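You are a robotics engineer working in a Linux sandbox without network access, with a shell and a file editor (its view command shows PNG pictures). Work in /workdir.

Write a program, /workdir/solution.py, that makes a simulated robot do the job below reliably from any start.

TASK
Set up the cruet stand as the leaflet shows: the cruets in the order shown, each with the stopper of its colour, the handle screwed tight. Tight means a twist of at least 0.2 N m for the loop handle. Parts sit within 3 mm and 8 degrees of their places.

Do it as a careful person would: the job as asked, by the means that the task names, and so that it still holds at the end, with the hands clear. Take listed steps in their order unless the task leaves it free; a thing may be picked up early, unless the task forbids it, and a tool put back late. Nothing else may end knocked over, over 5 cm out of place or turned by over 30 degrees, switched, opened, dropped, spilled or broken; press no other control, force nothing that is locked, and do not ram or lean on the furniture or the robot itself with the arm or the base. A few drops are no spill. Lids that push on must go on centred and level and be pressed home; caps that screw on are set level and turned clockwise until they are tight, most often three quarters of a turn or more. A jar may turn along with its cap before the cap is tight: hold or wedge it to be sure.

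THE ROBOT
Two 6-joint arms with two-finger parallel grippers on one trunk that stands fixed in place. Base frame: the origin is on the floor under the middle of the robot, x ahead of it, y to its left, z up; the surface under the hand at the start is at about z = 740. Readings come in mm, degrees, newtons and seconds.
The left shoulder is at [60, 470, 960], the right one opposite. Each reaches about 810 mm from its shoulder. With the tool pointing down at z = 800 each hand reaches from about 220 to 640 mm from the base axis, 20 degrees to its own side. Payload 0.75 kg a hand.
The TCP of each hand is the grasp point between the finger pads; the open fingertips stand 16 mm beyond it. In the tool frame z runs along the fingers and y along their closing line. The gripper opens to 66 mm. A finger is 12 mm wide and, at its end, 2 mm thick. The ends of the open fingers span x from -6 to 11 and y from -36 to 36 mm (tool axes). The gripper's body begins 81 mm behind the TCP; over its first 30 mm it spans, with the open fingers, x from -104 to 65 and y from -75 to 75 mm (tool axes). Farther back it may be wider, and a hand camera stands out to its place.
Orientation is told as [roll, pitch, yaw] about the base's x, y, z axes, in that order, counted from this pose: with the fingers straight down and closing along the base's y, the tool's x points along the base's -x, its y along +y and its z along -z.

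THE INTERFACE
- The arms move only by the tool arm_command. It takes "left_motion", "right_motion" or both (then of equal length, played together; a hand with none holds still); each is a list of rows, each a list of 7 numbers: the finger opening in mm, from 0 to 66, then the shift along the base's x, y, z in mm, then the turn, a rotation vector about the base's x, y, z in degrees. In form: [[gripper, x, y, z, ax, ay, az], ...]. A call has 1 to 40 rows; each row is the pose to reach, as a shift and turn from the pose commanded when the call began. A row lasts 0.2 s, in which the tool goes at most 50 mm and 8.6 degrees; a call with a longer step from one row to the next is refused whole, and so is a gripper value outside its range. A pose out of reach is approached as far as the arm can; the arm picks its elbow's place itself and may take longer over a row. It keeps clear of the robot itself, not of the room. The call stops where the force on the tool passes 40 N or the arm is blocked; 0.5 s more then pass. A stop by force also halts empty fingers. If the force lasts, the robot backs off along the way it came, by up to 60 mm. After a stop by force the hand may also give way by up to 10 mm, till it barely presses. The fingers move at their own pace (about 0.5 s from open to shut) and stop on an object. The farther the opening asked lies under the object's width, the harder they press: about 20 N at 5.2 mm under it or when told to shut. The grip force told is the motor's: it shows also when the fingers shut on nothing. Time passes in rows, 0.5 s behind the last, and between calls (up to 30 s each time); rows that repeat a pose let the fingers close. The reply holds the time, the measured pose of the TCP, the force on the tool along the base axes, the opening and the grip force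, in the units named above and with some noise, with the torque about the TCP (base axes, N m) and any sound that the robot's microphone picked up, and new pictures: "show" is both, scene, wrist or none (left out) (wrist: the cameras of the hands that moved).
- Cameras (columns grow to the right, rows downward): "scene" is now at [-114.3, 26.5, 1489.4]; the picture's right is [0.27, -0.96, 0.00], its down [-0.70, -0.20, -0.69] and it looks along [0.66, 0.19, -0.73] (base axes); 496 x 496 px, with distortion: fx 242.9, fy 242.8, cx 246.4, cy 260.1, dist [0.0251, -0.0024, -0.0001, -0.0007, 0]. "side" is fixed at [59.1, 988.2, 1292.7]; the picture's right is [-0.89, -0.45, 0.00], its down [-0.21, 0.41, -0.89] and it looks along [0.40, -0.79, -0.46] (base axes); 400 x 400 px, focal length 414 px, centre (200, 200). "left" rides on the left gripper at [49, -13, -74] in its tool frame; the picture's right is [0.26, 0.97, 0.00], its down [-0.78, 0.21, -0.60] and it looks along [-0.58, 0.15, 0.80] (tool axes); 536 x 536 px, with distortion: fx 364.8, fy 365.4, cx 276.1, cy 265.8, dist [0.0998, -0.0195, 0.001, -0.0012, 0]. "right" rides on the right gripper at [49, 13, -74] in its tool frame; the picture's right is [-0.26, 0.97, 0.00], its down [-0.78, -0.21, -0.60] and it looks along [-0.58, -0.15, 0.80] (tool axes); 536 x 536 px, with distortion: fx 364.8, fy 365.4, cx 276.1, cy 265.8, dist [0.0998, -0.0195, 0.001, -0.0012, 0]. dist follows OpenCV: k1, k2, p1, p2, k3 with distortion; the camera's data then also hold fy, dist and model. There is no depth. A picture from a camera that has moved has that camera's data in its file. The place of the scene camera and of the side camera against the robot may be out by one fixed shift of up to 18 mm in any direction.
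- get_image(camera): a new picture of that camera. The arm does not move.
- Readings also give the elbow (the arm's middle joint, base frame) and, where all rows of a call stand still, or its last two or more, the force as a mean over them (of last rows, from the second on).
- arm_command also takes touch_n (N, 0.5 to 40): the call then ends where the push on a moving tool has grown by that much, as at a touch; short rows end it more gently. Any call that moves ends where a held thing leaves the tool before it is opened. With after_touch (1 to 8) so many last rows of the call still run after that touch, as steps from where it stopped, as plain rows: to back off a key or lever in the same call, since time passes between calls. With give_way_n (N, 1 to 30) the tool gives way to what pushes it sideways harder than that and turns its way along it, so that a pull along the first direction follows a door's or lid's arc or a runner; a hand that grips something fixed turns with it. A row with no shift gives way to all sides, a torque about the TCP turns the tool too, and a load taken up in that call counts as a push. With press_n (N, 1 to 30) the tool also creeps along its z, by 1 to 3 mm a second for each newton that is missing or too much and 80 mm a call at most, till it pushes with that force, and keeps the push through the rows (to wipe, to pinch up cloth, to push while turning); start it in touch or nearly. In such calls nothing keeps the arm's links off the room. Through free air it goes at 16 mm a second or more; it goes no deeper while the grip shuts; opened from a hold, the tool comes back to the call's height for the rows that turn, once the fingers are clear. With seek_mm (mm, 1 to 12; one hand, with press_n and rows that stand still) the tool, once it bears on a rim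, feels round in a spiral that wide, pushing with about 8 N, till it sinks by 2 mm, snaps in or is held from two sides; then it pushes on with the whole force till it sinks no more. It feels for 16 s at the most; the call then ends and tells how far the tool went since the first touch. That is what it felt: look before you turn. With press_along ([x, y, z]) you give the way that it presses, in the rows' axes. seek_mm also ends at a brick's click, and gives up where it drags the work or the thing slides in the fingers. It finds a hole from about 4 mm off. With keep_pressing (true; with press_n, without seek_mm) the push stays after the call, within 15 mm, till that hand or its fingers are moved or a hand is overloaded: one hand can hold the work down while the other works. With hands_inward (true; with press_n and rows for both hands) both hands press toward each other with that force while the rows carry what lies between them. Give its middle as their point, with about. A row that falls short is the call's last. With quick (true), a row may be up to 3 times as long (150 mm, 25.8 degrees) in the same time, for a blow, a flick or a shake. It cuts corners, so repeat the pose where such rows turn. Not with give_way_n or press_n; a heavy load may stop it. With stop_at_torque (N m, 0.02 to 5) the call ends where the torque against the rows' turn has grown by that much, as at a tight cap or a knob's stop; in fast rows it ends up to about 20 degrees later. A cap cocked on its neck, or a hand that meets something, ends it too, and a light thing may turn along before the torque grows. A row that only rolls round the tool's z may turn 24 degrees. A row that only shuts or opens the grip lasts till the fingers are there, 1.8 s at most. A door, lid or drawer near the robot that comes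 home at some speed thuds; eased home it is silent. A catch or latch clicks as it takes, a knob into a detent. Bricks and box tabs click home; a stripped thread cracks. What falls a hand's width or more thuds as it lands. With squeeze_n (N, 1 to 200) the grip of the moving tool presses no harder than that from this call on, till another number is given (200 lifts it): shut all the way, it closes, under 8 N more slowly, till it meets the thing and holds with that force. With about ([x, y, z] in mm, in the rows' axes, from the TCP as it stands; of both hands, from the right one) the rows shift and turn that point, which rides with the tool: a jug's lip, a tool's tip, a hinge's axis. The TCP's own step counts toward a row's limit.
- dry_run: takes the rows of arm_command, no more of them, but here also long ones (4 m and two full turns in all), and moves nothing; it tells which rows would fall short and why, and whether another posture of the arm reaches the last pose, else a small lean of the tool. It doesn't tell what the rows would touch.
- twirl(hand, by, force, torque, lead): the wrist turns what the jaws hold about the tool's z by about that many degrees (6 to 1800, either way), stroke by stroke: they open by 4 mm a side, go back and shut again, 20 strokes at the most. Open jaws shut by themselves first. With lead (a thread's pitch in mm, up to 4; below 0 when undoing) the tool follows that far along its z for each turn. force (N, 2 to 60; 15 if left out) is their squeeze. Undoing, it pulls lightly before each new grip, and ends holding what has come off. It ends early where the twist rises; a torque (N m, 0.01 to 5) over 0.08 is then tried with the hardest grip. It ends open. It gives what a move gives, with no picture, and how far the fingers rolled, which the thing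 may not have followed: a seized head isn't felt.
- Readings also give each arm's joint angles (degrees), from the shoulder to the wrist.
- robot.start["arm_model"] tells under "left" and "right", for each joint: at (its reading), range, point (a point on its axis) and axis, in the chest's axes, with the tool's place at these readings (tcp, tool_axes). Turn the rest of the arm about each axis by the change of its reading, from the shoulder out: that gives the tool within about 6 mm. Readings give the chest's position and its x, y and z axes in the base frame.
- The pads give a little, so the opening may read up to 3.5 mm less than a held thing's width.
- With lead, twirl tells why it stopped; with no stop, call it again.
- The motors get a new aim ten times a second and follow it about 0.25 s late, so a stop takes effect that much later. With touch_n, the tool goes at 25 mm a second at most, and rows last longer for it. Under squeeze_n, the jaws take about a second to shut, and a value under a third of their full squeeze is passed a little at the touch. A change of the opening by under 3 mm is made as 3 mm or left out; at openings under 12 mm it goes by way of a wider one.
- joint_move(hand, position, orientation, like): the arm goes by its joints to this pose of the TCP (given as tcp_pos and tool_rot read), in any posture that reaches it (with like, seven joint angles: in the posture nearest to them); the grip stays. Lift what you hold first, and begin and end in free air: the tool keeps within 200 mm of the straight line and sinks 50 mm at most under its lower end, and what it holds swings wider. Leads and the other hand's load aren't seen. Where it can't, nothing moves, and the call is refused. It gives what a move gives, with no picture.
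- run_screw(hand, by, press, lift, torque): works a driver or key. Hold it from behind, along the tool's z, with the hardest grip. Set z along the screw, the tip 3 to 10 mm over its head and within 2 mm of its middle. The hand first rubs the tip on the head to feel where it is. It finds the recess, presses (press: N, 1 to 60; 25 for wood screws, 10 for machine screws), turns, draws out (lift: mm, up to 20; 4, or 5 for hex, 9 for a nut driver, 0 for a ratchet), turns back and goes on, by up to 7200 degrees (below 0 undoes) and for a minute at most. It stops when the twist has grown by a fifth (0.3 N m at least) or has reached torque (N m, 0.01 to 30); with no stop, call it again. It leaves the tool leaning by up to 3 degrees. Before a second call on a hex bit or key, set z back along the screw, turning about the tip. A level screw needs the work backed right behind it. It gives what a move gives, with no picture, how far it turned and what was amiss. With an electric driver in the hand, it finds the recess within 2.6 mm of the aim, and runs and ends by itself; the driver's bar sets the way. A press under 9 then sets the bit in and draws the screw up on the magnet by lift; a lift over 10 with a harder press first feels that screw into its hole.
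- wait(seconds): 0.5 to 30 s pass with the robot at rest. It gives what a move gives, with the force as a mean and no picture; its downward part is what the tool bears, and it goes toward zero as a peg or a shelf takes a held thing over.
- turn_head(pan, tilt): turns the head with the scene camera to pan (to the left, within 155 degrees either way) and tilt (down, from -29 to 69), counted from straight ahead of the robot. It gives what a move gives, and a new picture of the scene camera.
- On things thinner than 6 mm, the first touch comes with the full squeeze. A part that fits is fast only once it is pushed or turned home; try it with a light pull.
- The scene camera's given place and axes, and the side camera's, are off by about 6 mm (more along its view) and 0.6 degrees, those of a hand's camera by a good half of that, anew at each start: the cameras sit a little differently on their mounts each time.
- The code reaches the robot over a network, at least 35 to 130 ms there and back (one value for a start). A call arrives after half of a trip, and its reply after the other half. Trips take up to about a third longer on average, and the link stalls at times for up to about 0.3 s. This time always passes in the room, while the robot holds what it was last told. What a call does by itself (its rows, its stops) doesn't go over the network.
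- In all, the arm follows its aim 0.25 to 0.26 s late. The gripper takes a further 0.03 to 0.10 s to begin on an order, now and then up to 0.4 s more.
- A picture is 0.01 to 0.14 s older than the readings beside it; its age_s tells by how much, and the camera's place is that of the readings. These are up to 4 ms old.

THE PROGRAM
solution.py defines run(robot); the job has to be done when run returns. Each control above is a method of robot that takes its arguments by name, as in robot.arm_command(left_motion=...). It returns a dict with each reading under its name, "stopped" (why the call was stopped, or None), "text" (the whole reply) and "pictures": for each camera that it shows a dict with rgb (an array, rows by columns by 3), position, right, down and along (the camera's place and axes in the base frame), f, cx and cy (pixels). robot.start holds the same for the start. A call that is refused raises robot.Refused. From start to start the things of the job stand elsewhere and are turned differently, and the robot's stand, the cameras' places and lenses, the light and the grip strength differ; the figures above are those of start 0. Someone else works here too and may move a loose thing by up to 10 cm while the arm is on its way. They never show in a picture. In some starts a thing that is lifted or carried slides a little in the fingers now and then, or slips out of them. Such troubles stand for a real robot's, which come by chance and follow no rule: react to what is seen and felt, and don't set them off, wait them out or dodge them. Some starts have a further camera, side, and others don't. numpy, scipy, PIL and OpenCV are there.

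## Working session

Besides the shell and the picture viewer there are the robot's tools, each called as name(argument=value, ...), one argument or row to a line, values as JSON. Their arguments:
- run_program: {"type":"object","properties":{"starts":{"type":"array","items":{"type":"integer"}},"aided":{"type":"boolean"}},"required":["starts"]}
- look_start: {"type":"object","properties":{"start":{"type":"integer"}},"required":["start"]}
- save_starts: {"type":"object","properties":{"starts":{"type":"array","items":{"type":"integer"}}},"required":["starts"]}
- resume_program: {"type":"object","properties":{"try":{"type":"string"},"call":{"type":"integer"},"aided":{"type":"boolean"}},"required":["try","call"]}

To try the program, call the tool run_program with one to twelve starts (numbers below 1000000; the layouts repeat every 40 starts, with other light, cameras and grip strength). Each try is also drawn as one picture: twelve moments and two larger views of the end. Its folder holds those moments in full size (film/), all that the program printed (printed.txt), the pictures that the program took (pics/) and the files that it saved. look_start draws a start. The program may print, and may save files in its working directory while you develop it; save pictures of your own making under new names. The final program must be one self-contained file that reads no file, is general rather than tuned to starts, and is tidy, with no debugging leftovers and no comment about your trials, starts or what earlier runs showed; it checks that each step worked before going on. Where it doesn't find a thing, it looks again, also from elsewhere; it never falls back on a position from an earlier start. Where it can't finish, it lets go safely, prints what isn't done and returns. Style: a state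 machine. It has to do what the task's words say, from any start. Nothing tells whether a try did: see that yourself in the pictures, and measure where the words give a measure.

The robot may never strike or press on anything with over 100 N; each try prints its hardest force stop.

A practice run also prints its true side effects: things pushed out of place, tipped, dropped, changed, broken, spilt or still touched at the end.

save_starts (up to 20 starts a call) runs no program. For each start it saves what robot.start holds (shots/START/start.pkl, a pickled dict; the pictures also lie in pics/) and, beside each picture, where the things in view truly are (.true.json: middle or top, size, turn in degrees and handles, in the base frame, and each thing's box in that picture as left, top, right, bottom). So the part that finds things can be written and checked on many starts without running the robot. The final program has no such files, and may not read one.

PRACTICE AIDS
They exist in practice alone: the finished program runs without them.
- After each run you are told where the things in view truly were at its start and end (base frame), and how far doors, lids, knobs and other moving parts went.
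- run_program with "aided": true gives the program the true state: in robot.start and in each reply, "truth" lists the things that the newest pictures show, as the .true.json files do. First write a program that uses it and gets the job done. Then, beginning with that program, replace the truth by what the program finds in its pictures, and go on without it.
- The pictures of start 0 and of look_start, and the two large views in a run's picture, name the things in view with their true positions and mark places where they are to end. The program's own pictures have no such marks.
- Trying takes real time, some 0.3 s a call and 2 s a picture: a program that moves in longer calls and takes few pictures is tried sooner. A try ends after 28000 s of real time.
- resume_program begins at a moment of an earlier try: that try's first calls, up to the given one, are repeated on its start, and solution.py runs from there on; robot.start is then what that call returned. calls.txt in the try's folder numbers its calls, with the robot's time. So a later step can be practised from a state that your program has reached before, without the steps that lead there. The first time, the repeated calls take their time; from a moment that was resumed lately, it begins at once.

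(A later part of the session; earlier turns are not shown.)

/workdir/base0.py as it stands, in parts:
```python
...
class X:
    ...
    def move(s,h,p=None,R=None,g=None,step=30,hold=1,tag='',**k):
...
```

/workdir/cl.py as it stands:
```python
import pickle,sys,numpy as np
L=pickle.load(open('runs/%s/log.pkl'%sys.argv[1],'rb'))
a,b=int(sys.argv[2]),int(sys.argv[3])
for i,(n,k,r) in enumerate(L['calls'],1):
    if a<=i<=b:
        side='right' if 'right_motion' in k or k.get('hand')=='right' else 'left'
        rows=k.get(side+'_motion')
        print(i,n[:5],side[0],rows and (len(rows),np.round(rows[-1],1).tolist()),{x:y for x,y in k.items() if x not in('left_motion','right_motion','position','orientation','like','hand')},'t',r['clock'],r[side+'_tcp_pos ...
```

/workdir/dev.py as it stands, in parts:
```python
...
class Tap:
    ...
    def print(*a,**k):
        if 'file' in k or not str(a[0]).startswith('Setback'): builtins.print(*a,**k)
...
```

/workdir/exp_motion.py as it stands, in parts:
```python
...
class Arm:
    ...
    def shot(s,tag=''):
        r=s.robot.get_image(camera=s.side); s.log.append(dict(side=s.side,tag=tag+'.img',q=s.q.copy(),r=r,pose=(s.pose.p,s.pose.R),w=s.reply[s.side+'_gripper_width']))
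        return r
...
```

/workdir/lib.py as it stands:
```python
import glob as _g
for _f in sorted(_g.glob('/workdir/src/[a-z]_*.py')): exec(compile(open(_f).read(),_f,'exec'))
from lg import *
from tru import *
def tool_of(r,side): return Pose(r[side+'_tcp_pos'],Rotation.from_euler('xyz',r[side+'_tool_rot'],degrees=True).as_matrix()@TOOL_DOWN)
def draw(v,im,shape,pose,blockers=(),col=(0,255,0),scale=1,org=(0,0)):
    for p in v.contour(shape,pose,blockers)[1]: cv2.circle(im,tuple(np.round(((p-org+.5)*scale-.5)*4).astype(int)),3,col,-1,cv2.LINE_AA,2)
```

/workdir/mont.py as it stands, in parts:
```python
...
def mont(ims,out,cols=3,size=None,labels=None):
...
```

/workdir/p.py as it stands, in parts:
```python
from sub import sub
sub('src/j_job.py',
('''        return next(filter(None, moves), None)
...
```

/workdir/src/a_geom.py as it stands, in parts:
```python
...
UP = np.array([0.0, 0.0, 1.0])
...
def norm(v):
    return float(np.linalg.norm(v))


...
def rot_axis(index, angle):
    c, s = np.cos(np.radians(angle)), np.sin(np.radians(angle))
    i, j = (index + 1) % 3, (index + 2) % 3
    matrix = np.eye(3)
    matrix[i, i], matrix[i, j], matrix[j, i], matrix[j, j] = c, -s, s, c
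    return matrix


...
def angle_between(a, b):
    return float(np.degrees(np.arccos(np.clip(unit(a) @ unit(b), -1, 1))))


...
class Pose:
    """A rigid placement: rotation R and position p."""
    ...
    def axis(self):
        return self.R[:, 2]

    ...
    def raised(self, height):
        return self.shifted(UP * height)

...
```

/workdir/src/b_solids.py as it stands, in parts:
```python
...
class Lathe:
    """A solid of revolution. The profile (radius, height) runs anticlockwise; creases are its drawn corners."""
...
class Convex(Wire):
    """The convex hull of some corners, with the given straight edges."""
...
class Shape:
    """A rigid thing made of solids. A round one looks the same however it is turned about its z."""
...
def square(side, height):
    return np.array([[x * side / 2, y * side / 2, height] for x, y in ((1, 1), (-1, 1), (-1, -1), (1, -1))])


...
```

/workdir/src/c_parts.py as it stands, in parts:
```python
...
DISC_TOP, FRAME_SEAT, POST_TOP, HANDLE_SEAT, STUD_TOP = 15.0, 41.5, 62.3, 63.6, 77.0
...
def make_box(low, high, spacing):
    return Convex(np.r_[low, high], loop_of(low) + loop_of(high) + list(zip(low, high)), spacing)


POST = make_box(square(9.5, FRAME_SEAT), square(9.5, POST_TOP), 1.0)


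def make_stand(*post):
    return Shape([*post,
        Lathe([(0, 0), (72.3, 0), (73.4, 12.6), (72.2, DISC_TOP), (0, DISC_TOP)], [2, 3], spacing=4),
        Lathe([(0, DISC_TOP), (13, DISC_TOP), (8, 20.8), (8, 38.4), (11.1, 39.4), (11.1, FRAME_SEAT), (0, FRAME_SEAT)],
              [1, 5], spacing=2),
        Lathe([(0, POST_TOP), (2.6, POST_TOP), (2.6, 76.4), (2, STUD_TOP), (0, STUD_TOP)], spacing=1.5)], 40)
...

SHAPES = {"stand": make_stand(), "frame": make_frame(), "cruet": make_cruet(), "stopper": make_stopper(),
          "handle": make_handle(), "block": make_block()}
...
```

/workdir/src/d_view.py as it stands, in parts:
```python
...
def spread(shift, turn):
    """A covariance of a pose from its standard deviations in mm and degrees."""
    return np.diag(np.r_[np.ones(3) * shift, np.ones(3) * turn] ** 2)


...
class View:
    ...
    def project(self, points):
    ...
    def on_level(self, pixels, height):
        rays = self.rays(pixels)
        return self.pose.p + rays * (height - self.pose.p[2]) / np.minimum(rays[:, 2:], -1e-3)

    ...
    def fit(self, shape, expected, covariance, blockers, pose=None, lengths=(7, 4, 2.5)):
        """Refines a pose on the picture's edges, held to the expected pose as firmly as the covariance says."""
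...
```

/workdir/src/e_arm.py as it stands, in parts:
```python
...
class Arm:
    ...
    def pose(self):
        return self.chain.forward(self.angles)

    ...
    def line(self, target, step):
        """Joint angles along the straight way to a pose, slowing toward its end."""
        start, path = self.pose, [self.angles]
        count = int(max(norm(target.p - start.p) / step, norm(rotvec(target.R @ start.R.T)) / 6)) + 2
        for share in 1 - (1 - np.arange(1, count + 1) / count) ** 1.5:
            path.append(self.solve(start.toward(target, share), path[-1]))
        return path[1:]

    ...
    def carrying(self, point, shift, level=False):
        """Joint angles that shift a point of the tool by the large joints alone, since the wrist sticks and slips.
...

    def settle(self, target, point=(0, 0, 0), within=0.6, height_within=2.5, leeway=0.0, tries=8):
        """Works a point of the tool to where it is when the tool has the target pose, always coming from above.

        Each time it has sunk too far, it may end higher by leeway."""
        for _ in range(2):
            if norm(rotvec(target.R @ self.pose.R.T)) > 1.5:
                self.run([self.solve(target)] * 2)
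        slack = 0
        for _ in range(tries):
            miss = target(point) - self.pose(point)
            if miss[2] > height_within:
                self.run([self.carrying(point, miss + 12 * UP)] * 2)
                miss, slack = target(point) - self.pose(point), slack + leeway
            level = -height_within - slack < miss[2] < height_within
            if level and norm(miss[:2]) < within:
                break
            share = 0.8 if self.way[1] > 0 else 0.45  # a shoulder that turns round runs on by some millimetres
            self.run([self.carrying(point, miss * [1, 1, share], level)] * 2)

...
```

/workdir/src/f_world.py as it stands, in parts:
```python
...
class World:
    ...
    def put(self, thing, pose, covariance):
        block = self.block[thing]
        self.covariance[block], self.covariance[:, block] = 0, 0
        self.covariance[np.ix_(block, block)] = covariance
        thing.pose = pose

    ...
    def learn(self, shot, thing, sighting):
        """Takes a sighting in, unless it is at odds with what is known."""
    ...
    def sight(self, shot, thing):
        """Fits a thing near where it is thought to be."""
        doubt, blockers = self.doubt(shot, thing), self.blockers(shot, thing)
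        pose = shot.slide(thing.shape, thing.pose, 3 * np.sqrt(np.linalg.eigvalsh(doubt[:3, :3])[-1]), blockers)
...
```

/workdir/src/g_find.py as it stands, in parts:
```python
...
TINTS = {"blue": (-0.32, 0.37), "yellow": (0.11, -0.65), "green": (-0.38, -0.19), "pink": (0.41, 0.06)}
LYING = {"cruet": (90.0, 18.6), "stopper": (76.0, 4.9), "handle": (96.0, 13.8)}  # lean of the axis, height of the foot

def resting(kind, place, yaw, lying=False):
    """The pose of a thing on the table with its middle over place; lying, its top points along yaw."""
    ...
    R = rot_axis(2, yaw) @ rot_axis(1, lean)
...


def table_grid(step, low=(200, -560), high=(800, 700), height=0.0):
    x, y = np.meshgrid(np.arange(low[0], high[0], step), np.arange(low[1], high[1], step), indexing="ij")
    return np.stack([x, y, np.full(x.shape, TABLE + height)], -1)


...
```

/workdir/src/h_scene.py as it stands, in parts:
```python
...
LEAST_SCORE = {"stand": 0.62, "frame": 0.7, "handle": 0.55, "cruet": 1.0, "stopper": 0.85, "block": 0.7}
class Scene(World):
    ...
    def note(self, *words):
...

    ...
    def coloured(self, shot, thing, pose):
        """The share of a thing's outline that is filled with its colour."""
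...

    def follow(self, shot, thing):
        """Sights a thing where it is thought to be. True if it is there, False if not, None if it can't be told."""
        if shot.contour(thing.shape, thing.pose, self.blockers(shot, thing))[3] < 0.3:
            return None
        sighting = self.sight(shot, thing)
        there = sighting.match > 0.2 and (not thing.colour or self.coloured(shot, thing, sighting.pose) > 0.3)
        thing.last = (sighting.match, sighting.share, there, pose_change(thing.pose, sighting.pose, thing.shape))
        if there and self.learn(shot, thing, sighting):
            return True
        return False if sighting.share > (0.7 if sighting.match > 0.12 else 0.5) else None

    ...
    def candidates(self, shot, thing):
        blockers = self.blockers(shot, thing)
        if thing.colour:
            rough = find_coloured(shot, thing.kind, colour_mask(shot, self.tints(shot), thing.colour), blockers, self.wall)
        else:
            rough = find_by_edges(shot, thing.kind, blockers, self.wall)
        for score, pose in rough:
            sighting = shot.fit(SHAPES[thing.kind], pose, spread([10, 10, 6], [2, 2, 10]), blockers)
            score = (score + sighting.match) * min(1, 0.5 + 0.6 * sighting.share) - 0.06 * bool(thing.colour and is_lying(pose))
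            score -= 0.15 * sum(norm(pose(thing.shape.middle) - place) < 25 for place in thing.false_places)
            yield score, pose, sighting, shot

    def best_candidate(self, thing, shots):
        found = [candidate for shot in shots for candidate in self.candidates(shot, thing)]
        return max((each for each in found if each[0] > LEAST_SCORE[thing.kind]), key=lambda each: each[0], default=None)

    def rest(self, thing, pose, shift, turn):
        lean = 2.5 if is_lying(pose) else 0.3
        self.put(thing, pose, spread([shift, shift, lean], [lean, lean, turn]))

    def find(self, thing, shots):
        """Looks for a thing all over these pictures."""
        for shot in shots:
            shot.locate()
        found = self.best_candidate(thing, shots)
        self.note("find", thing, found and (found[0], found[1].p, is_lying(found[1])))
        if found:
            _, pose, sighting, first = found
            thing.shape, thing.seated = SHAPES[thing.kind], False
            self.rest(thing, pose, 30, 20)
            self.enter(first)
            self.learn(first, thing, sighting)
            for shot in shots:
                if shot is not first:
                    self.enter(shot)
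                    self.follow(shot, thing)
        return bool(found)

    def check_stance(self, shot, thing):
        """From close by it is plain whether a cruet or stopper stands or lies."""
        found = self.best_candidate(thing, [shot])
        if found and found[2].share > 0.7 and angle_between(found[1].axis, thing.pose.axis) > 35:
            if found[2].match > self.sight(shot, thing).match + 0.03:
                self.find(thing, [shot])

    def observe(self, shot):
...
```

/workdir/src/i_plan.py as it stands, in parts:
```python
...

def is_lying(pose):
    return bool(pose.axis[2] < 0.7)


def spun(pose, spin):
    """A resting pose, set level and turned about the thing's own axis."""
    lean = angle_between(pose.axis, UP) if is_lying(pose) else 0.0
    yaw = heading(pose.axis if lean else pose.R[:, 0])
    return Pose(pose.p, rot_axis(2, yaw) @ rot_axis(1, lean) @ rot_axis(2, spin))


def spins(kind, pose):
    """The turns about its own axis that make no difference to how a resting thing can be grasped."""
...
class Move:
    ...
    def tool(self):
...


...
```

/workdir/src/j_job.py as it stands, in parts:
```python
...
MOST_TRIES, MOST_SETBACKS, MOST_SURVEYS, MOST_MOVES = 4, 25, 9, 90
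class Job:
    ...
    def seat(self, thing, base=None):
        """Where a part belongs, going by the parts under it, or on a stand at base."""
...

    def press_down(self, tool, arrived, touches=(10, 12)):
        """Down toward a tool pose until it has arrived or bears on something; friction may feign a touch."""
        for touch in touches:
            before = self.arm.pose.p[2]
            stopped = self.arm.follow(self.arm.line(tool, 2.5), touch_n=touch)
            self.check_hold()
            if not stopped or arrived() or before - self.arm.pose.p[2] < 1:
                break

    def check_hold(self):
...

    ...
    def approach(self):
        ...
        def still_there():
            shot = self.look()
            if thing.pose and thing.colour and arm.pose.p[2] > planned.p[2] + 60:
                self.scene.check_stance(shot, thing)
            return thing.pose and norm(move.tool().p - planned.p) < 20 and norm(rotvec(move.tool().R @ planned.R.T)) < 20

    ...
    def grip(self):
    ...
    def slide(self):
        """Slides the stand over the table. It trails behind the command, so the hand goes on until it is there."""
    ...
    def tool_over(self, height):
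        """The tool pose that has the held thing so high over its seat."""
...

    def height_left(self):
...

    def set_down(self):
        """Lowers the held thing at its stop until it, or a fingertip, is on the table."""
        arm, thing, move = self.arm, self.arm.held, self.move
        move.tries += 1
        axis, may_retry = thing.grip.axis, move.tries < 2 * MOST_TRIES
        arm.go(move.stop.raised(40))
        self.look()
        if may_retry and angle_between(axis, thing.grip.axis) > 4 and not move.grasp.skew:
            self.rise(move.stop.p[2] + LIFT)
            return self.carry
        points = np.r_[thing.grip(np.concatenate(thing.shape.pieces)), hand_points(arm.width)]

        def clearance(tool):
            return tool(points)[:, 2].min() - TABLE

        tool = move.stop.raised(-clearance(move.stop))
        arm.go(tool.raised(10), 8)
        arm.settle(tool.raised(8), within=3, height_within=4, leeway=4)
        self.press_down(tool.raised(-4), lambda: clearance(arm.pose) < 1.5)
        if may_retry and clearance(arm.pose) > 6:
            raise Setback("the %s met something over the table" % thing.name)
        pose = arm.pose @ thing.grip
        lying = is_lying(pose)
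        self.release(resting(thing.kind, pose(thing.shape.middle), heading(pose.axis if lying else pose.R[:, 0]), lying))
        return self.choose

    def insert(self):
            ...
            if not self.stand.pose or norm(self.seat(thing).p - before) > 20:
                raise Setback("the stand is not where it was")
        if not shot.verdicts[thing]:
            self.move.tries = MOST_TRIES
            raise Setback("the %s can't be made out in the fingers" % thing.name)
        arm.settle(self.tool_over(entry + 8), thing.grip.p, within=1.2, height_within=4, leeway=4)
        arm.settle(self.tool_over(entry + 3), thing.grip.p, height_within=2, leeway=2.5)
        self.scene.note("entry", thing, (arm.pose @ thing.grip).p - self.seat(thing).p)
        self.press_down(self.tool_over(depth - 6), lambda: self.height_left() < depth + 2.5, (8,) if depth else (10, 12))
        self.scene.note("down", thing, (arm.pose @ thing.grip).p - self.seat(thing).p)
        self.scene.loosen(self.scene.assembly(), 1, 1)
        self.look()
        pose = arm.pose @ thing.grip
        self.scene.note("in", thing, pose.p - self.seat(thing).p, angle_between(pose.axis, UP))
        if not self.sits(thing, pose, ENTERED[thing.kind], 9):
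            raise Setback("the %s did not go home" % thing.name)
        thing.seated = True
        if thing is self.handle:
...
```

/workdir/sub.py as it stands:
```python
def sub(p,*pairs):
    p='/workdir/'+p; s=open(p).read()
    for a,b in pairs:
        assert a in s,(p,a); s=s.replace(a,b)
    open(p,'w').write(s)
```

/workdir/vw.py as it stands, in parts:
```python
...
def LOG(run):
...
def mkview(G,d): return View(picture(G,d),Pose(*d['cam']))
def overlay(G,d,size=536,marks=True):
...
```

View /workdir/v/a.jpg

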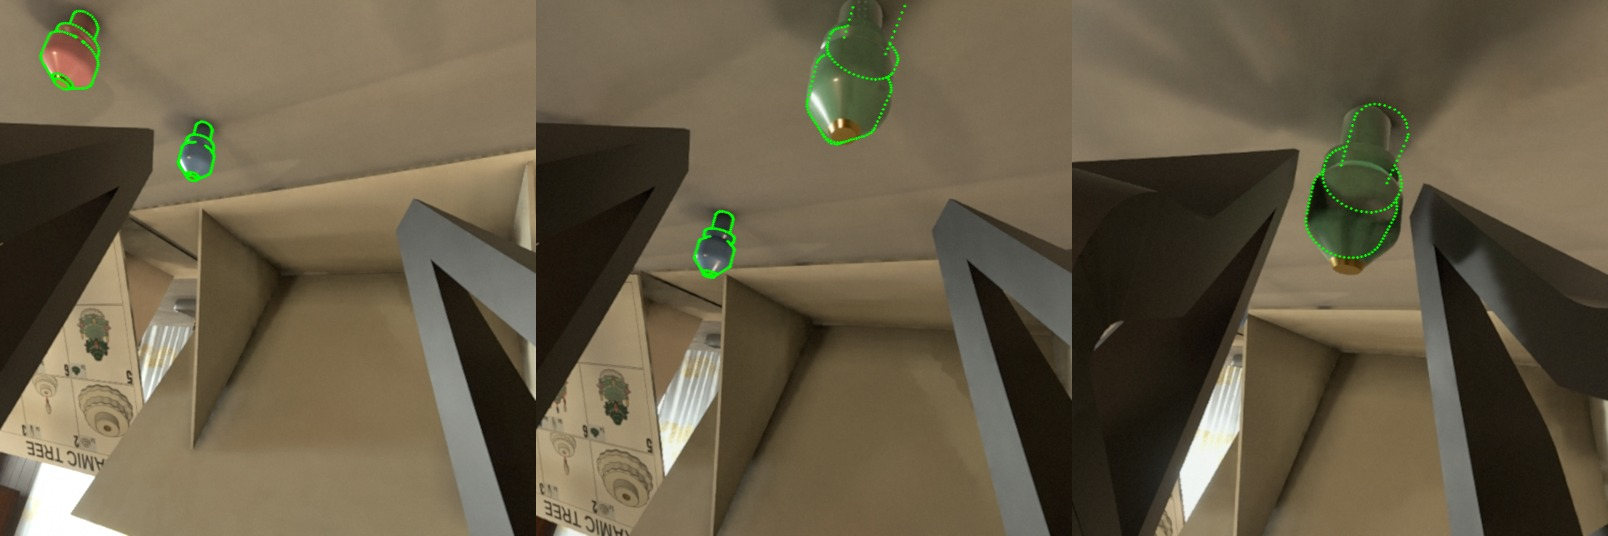

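```bash
cd /workdir && python3 - <<'E'
from vw import *
G=LOG('032_start7'); ims=[]
for d in G['views']:
    p=d['poses'].get('handle')
    if p is not None: last=p
    if d['n'] in (33,498,502,509):
        v=mkview(G,d); d['poses']['handle']=p=last; c=v.project(Pose(*p)([0,0,50]))*1.5; print(d['n'],c,norm(v.pose.p-p[0]))
        x,y=np.clip(c-170,0,804-340).astype(int)
        ims.append([overlay(G,d,804,mk)[y:y+340,x:x+340] for mk in (False,True)])
mont([i[0] for i in ims]+[i[1] for i in ims],'v/a.jpg',4)
E
python3 cl.py 032_start7 494 510 | cut -c1-180
```

```text
33 [342.54 537.82] 206.00952510426902
498 [382.69 396.81] 84.28265022113061
502 [389.56 358.64] 89.45240972057418
509 [346.49 174.88] 125.20328139666164
494 arm_c l (8, [66.0, -1.1, 0.8, -29.1, 0.0, 0.2, -0.0]) {'touch_n': 16} t 808.9 [593.1, 62.2, 757.2] F [-7.2, 7.0, 4.9] M [0.16, 0.17, 0.05] w 66.0 0.1 q6 25.3  
495 arm_c l (1, [66.0, 0.0, 0.0, 0.0, 0.0, 0.0, 0.0]) {'show': 'wrist'} t 809.7 [593.4, 62.0, 757.3] F [-4.1, 2.9, 3.7] M [0.15, 0.18, 0.04] w 66.0 0.1 q6 25.3  
496 arm_c l (3, [0.0, 0.0, 0.0, 0.0, 0.0, 0.0, 0.0]) {} t 811.3 [595.5, 63.2, 757.0] F [-1.7, 0.8, 4.4] M [0.2, 0.2, 0.02] w 23.9 33.0 q6 25.4  
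497 arm_c l (4, [0.0, 2.3, -1.6, 64.2, -1.0, -1.3, 0.1]) {} t 812.7 [592.8, 65.0, 787.9] F [10.3, -8.8, -6.6] M [-0.06, -0.17, -0.03] w 23.9 33.4 q6 24.0  
498 arm_c l (1, [0.0, 0.0, 0.0, 0.0, 0.0, 0.0, 0.0]) {'show': 'wrist'} t 813.4 [592.9, 65.1, 788.9] F [11.7, -9.4, -5.2] M [-0.08, -0.16, -0.01] w 23.9 33.3 q6 24.0  
499 arm_c l (6, [0.0, -2.6, 1.8, 72.5, -0.1, -0.0, -0.0]) {} t 818.0 [590.8, 66.4, 856.0] F [0.4, -0.7, -5.8] M [-0.09, -0.18, -0.03] w 23.9 33.7 q6 21.8  
500 arm_c l (29, [0.0, -213.3, 266.5, -33.3, 1.5, -0.1, -92.9]) {} t 824.5 [382.3, 326.3, 868.5] F [0.7, -0.9, 2.3] M [0.04, 0.13, -0.09] w 23.9 32.8 q6 -125.7  
501 arm_c l (4, [0.0, 0.9, 0.1, -64.2, -0.2, -0.1, 0.2]) {} t 825.8 [383.3, 327.1, 804.5] F [0.8, -1.0, 3.1] M [-0.01, 0.15, -0.1] w 23.9 33.1 q6 -132.5  
502 arm_c l (1, [0.0, 0.0, 0.0, 0.0, 0.0, 0.0, 0.0]) {'show': 'wrist'} t 826.6 [383.2, 327.2, 804.1] F [0.6, -0.3, 1.9] M [-0.04, 0.14, -0.1] w 23.9 32.9 q6 -132.5  
503 arm_c l (2, [0.0, -1.2, -2.8, -7.4, -0.1, 0.1, -0.4]) {} t 830.2 [383.1, 325.6, 797.2] F [1.5, 1.0, 3.2] M [-0.03, 0.12, -0.11] w 23.9 33.4 q6 -133.0  
504 arm_c l (7, [0.0, 0.5, 0.5, -13.9, -0.1, -0.0, -0.3]) {'touch_n': 10} t 832.2 [380.1, 325.6, 781.6] F [-4.4, 0.4, 2.6] M [-0.01, 0.13, -0.07] w 23.9 32.9 q6 -134.9  
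505 joint l None {} t 833.0 [380.0, 326.2, 780.3] F [-0.8, 0.2, 1.7] M [-0.01, -0.04, 0.03] w 23.9 33.4 q6 -134.9  
506 arm_c l (3, [66.0, 5.2, 0.1, 5.2, 0.0, -1.3, -0.0]) {} t 834.1 [379.9, 326.4, 780.0] F [0.7, 0.2, -0.1] M [-0.1, 0.17, -0.02] w 65.6 0.0 q6 -134.9  
507 arm_c l (5, [66.0, 0.1, 0.5, 50.0, 0.0, -0.6, -0.2]) {} t 835.7 [378.9, 327.5, 822.4] F [3.3, -0.6, -5.3] M [0.06, -0.16, 0.1] w 65.6 0.0 q6 -130.4  
508 arm_c l (3, [66.0, 0.0, 0.0, 0.0, 0.0, 0.0, 0.0]) {} t 836.8 [379.1, 327.5, 822.8] F [2.7, -0.2, -5.2] M [0.04, -0.19, 0.13] w 65.6 0.0 q6 -130.4  
509 arm_c l (1, [66.0, 0.0, 0.0, 0.0, 0.0, 0.0, 0.0]) {'show': 'wrist'} t 837.6 [379.2, 327.5, 822.9] F [2.2, -0.3, -5.0] M [0.04, -0.18, 0.12] w 65.6 0.1 q6 -130.4  
510 arm_c l (6, [66.0, -0.8, 0.8, 59.8, 0.2, -0.2, -0.1]) {} t 839.5 [378.6, 327.5, 880.9] F [0.4, -0.8, -5.3] M [0.06, -0.2, 0.1] w 65.6 0.0 q6 -124.4  
```

View /workdir/v/a.jpg

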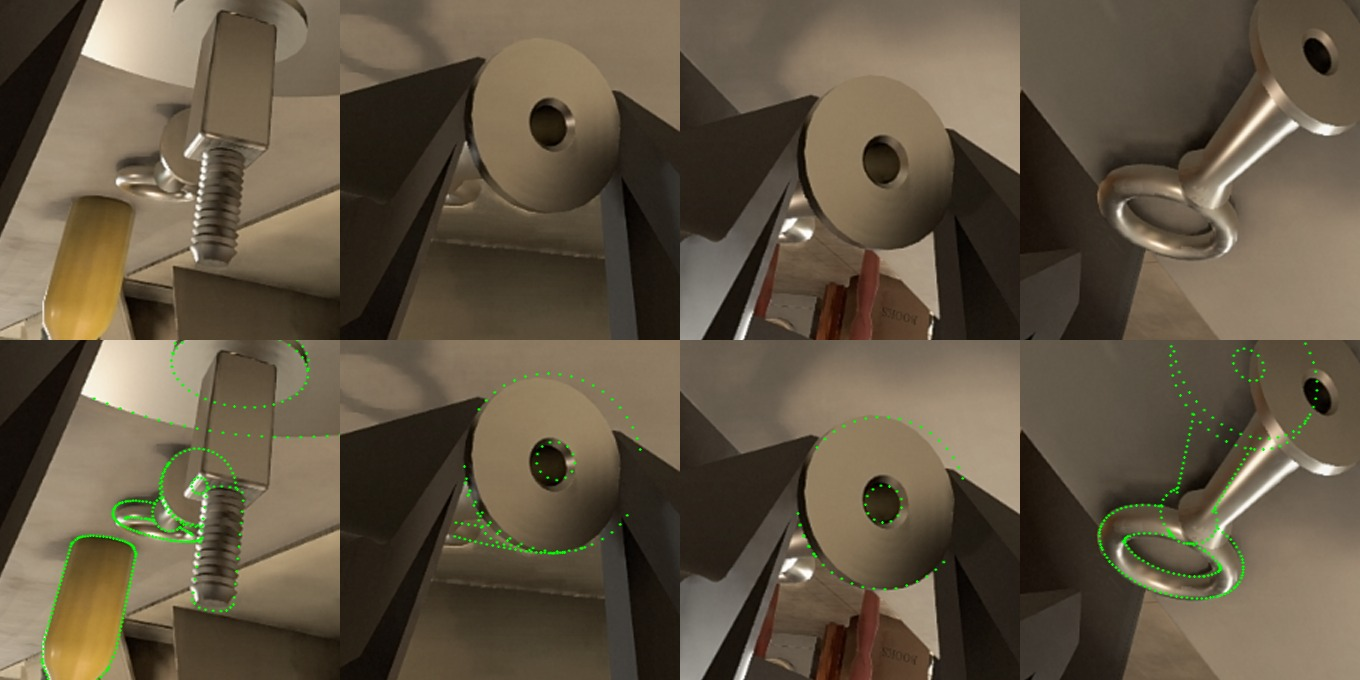

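```bash
cd /workdir && python3 - <<'E'
from sub import sub
sub('src/c_parts.py',("""POST = make_box(square(9.5, FRAME_SEAT), square(9.5, POST_TOP), 1.0)


def make_stand(*post):
    return Shape([*post,
        Lathe(""","""POST = make_box(square(9.5, FRAME_SEAT), square(9.5, POST_TOP), 1.0)
POST_ANY_WAY = Convex(np.concatenate([POST.corners @ rot_axis(2, yaw) for yaw in (0, 30, 60)]), [(UP * 45, UP * 50)])


def make_stand(post):
    return Shape([
        post,
        Lathe("""),('"stand": make_stand(),','"stand": make_stand(POST_ANY_WAY),'))
sub('src/g_find.py',('"stopper": (76.0, 4.9)','"stopper": (83.0, 7.5)'))
sub('src/h_scene.py',
("""        there = sighting.match > 0.2 and (not thing.colour or self.coloured(shot, thing, sighting.pose) > 0.3)
""","""        colour = self.coloured(shot, thing, sighting.pose) if thing.colour else 0.33
        there = sighting.match > max(0.3 * (1 - colour), 0.1)
"""),
("""        lean = 2.5 if is_lying(pose) else 0.3
        self.put(thing, pose, spread([shift, shift, lean], [lean, lean, turn]))
""","""        self.put(thing, pose, resting_doubt(thing.kind, pose, shift, turn))
"""),
("""            sighting = shot.fit(SHAPES[thing.kind], pose, spread([10, 10, 6], [2, 2, 10]), blockers)
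""","""            doubt = resting_doubt(thing.kind, pose, 10, 10) + spread([0, 0, 5], [1.5, 1.5, 0])
            sighting = shot.fit(SHAPES[thing.kind], pose, doubt, blockers)
"""),
("""    def best_candidate(self, thing, shots):
        found = [candidate for shot in shots for candidate in self.candidates(shot, thing)]
        return max((each for each in found if each[0] > LEAST_SCORE[thing.kind]), key=lambda each: each[0], default=None)

""",""),
("""        found = self.best_candidate(thing, shots)
        self.note""","""        found = [each for shot in shots for each in self.candidates(shot, thing) if each[0] > LEAST_SCORE[thing.kind]]
        found = max(found, key=lambda each: each[0], default=None)
        self.note"""),
("""        \"\"\"From close by it is plain whether a cruet or stopper stands or lies.\"\"\"
        found = self.best_candidate(thing, [shot])
        if found and found[2].share > 0.7 and angle_between(found[1].axis, thing.pose.axis) > 35:
            if found[2].match > self.sight(shot, thing).match + 0.03:
                self.find(thing, [shot])
""","""        \"\"\"From close by it is plain whether a cruet or stopper stands or lies, and which way.\"\"\"
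        kind, shape, blockers, rivals = thing.kind, thing.shape, self.blockers(shot, thing), []
        for yaw, lying in [(0, False)] + [(yaw, True) for yaw in range(0, 360, 20)]:
            height = resting(kind, thing.middle, yaw, lying)(shape.middle)[2]
            pose = resting(kind, shot.on_level(shot.project(thing.middle), height)[0], yaw, lying)
            doubt = resting_doubt(kind, pose, 6, 10) + spread([0, 0, 1.5], [1.5, 1.5, 0])
            rivals.append((shot.fit(shape, pose, doubt, blockers, shot.slide(shape, pose, 6, blockers)), pose))
        sighting, pose = max(rivals, key=lambda rival: rival[0].match)
        if sighting.share > 0.6 and sighting.match > max(self.sight(shot, thing).match + 0.08, 0.3):
            self.note("stance", thing, sighting.match, is_lying(pose))
            self.rest(thing, pose, 30, 20)
            self.learn(shot, thing, sighting)
"""))
sub('src/g_find.py',("""def table_grid(""","""def is_lying(pose):
    return bool(pose.axis[2] < 0.7)


def resting_doubt(kind, pose, shift, turn):
    \"\"\"The covariance of a pose on the table. A lying stopper may rest on its belly or tip over onto its peg.\"\"\"
    lean = 2.5 if is_lying(pose) else 0.3
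    tipping = np.r_[0, 0, 0, np.cross(UP, pose.axis)] * (6 if kind == "stopper" else 0)
    return spread([shift, shift, lean], [lean, lean, turn]) + np.outer(tipping, tipping)


def table_grid("""))
sub('src/i_plan.py',("""def is_lying(pose):
    return bool(pose.axis[2] < 0.7)


""",""))
sub('src/j_job.py',("""            if thing.pose and thing.colour and arm.pose.p[2] > planned.p[2] + 60:
""","""            if thing.pose and thing.colour and not thing.seated:
"""),
("""        if may_retry and clearance(arm.pose) > 6:""","""        if len(move.false_stops) < 2 and clearance(arm.pose) > 6:"""),
("""        axis, may_retry = thing.grip.axis, move.tries < 2 * MOST_TRIES
""","""        axis = thing.grip.axis
"""),("if may_retry and angle_between","if move.tries < 2 * MOST_TRIES and angle_between"),
("""        self.press_down(self.tool_over(depth - 6), lambda: self.height_left() < depth + 2.5, (8,) if depth else (10, 12))
""","""        sinking = np.linspace(0, self.height_left() - entry + 8, 7)[1:]
        arm.follow([arm.carrying(thing.grip.p, -way * UP) for way in sinking], touch_n=9)
        self.check_hold()
        self.scene.note("entered", thing, (arm.pose @ thing.grip).p - self.seat(thing).p)
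        self.press_down(self.tool_over(depth - 6), lambda: self.height_left() < depth + 2.5, (8,) if depth else (10, 12))
"""))
E
grep -n "make_stand" *.py | head -5
```

```text
solution.py:321:def make_stand(*post):
solution.py:360:SHAPES = {"stand": make_stand(), "frame": make_frame(), "cruet": make_cruet(), "stopper": make_stopper(),
solution.py:1125:        stand.shape, stand.pose = make_stand(POST), stand.pose.turned(rot_axis(2, yaw - heading(stand.pose.R[:, 0])))
t28.py:16:        if st=='study_post': J.stand.shape=make_stand(POST); continue
```

```bash
cd /workdir && python3 - <<'E'
from sub import sub
sub('src/j_job.py',
("""        sinking = np.linspace(0, self.height_left() - entry + 8, 7)[1:]
        arm.follow([arm.carrying(thing.grip.p, -way * UP) for way in sinking], touch_n=9)
        self.check_hold()
        self.scene.note("entered", thing, (arm.pose @ thing.grip).p - self.seat(thing).p)
        self.press_down(self.tool_over(depth - 6), lambda: self.height_left() < depth + 2.5, (8,) if depth else (10, 12))
""","""        self.press_down(lambda: arm.sinking(thing.grip.p, self.height_left() - entry + 8), lambda: self.height_left() < entry - 3)
        self.scene.note("entered", thing, (arm.pose @ thing.grip).p - self.seat(thing).p)
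        if self.height_left() < entry - 2:
            self.press_down(lambda: arm.line(self.tool_over(depth - 6), 2.5), lambda: self.height_left() < depth + 2.5)
"""),
("""    def press_down(self, tool, arrived, touches=(10, 12)):
        \"\"\"Down toward a tool pose until it has arrived or bears on something; friction may feign a touch.\"\"\"
        for touch in touches:
            before = self.arm.pose.p[2]
            stopped = self.arm.follow(self.arm.line(tool, 2.5), touch_n=touch)
""","""    def press_down(self, path, arrived):
        \"\"\"Down along a path until the tool has arrived or bears on something; friction may feign a touch.\"\"\"
        for touch in (9, 12):
            before = self.arm.pose.p[2]
            stopped = self.arm.follow(path(), touch_n=touch)
"""),
("self.press_down(tool.raised(-4), lambda:","self.press_down(lambda: arm.line(tool.raised(-4), 2.5), lambda:"))
sub('src/e_arm.py',("""    def settle(self, target""","""    def sinking(self, point, depth):
        \"\"\"Joint angles that lower a point of the tool with the wrist at rest, so that it can't stray while the shoulder sticks.\"\"\"
        return [self.carrying(point, -way * UP) for way in np.linspace(0, depth, 7)[1:]]

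    def settle(self, target"""))
E
./build.sh dev.py; python3 mock2.py "[4,5]" 0 2>&1 | tail; python3 mock2.py "[6,9]" 0.1 2>&1 | tail -5; python3 t28.py "range(40)" | grep -c STUCK
```

```text
4 411 15 0 ['The cruet stand is set up.']
5 500 19 0 ['The cruet stand is set up.']
6 776 42 26 ['Not done: the handle is not tight']
9 685 33 16 ['The cruet stand is set up.']
0
```

```bash
cd /workdir && ls && ls runs | tail -20 && wc -l src/*.py && cat build.sh && cat sm.sh
```

```text
base0.py
build.sh
bundle.py
cam0.py
cl.py
dev.py
eps.pkl
exp1.py
exp2.py
exp3.py
exp4.py
exp5.py
exp6.py
exp7.py
exp8.py
exp9.py
exp_base.py
exp_motion.py
fin.py
fr.py
fr2.py
fr3.py
fr4.py
kin0.py
lg.py
lib.py
mock.py
mock2.py
mont.py
o1.txt
o2.txt
ortho.py
p.py
pics
plot.py
runs
shapefit.py
shapes0.py
shapes1.py
shots
slips.py
sm.sh
solution.py
src
st.pkl
start0
sub.py
sv.py
t1.py
t10.py
t11.py
t12.py
t13.py
t14.py
t15.py
t16.py
t17.py
t18.py
t19.py
t2.py
t20.py
t21.py
t22.py
t23.py
t24.py
t25.py
t26.py
t27.py
t28.py
t29.py
t3.py
t30.py
t31.py
t32.py
t33.py
t34.py
t35.py
t36.py
t37.py
t38.py
t39.py
t4.py
t40.py
t41.py
t42.py
t43.py
t5.py
t6.py
t7.py
t8.py
t9.py
tr.sh
tru.py
v
view0.py
vw.py
027_start7
028_start6
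029_start7
030_start32
031_start10
031_start12
031_start4
031_start5
031_start6
031_start7
031_start8
031_start9
032_start10
032_start12
032_start4
032_start5
032_start6
032_start7
032_start8
032_start9
   158 src/a_geom.py
   142 src/b_solids.py
    77 src/c_parts.py
   172 src/d_view.py
   191 src/e_arm.py
   102 src/f_world.py
   146 src/g_find.py
   204 src/h_scene.py
   268 src/i_plan.py
   565 src/j_job.py
  2025 total
#!/bin/bash
# build.sh [extra files...] : concatenates src/*.py (+ extras) into solution.py
cd /workdir; cat src/[a-z]_*.py "$@" > solution.py
#!/bin/bash
# sm.sh RUNPREFIX : the notable lines of each trace
for d in runs/$1_*; do echo "#### $d"; grep -E "SETBACK|CRASH|lost|missed|-- withdraw|-- survey" $d/trace.txt | tail -n +2 | cut -c1-${W:-130}; done
```

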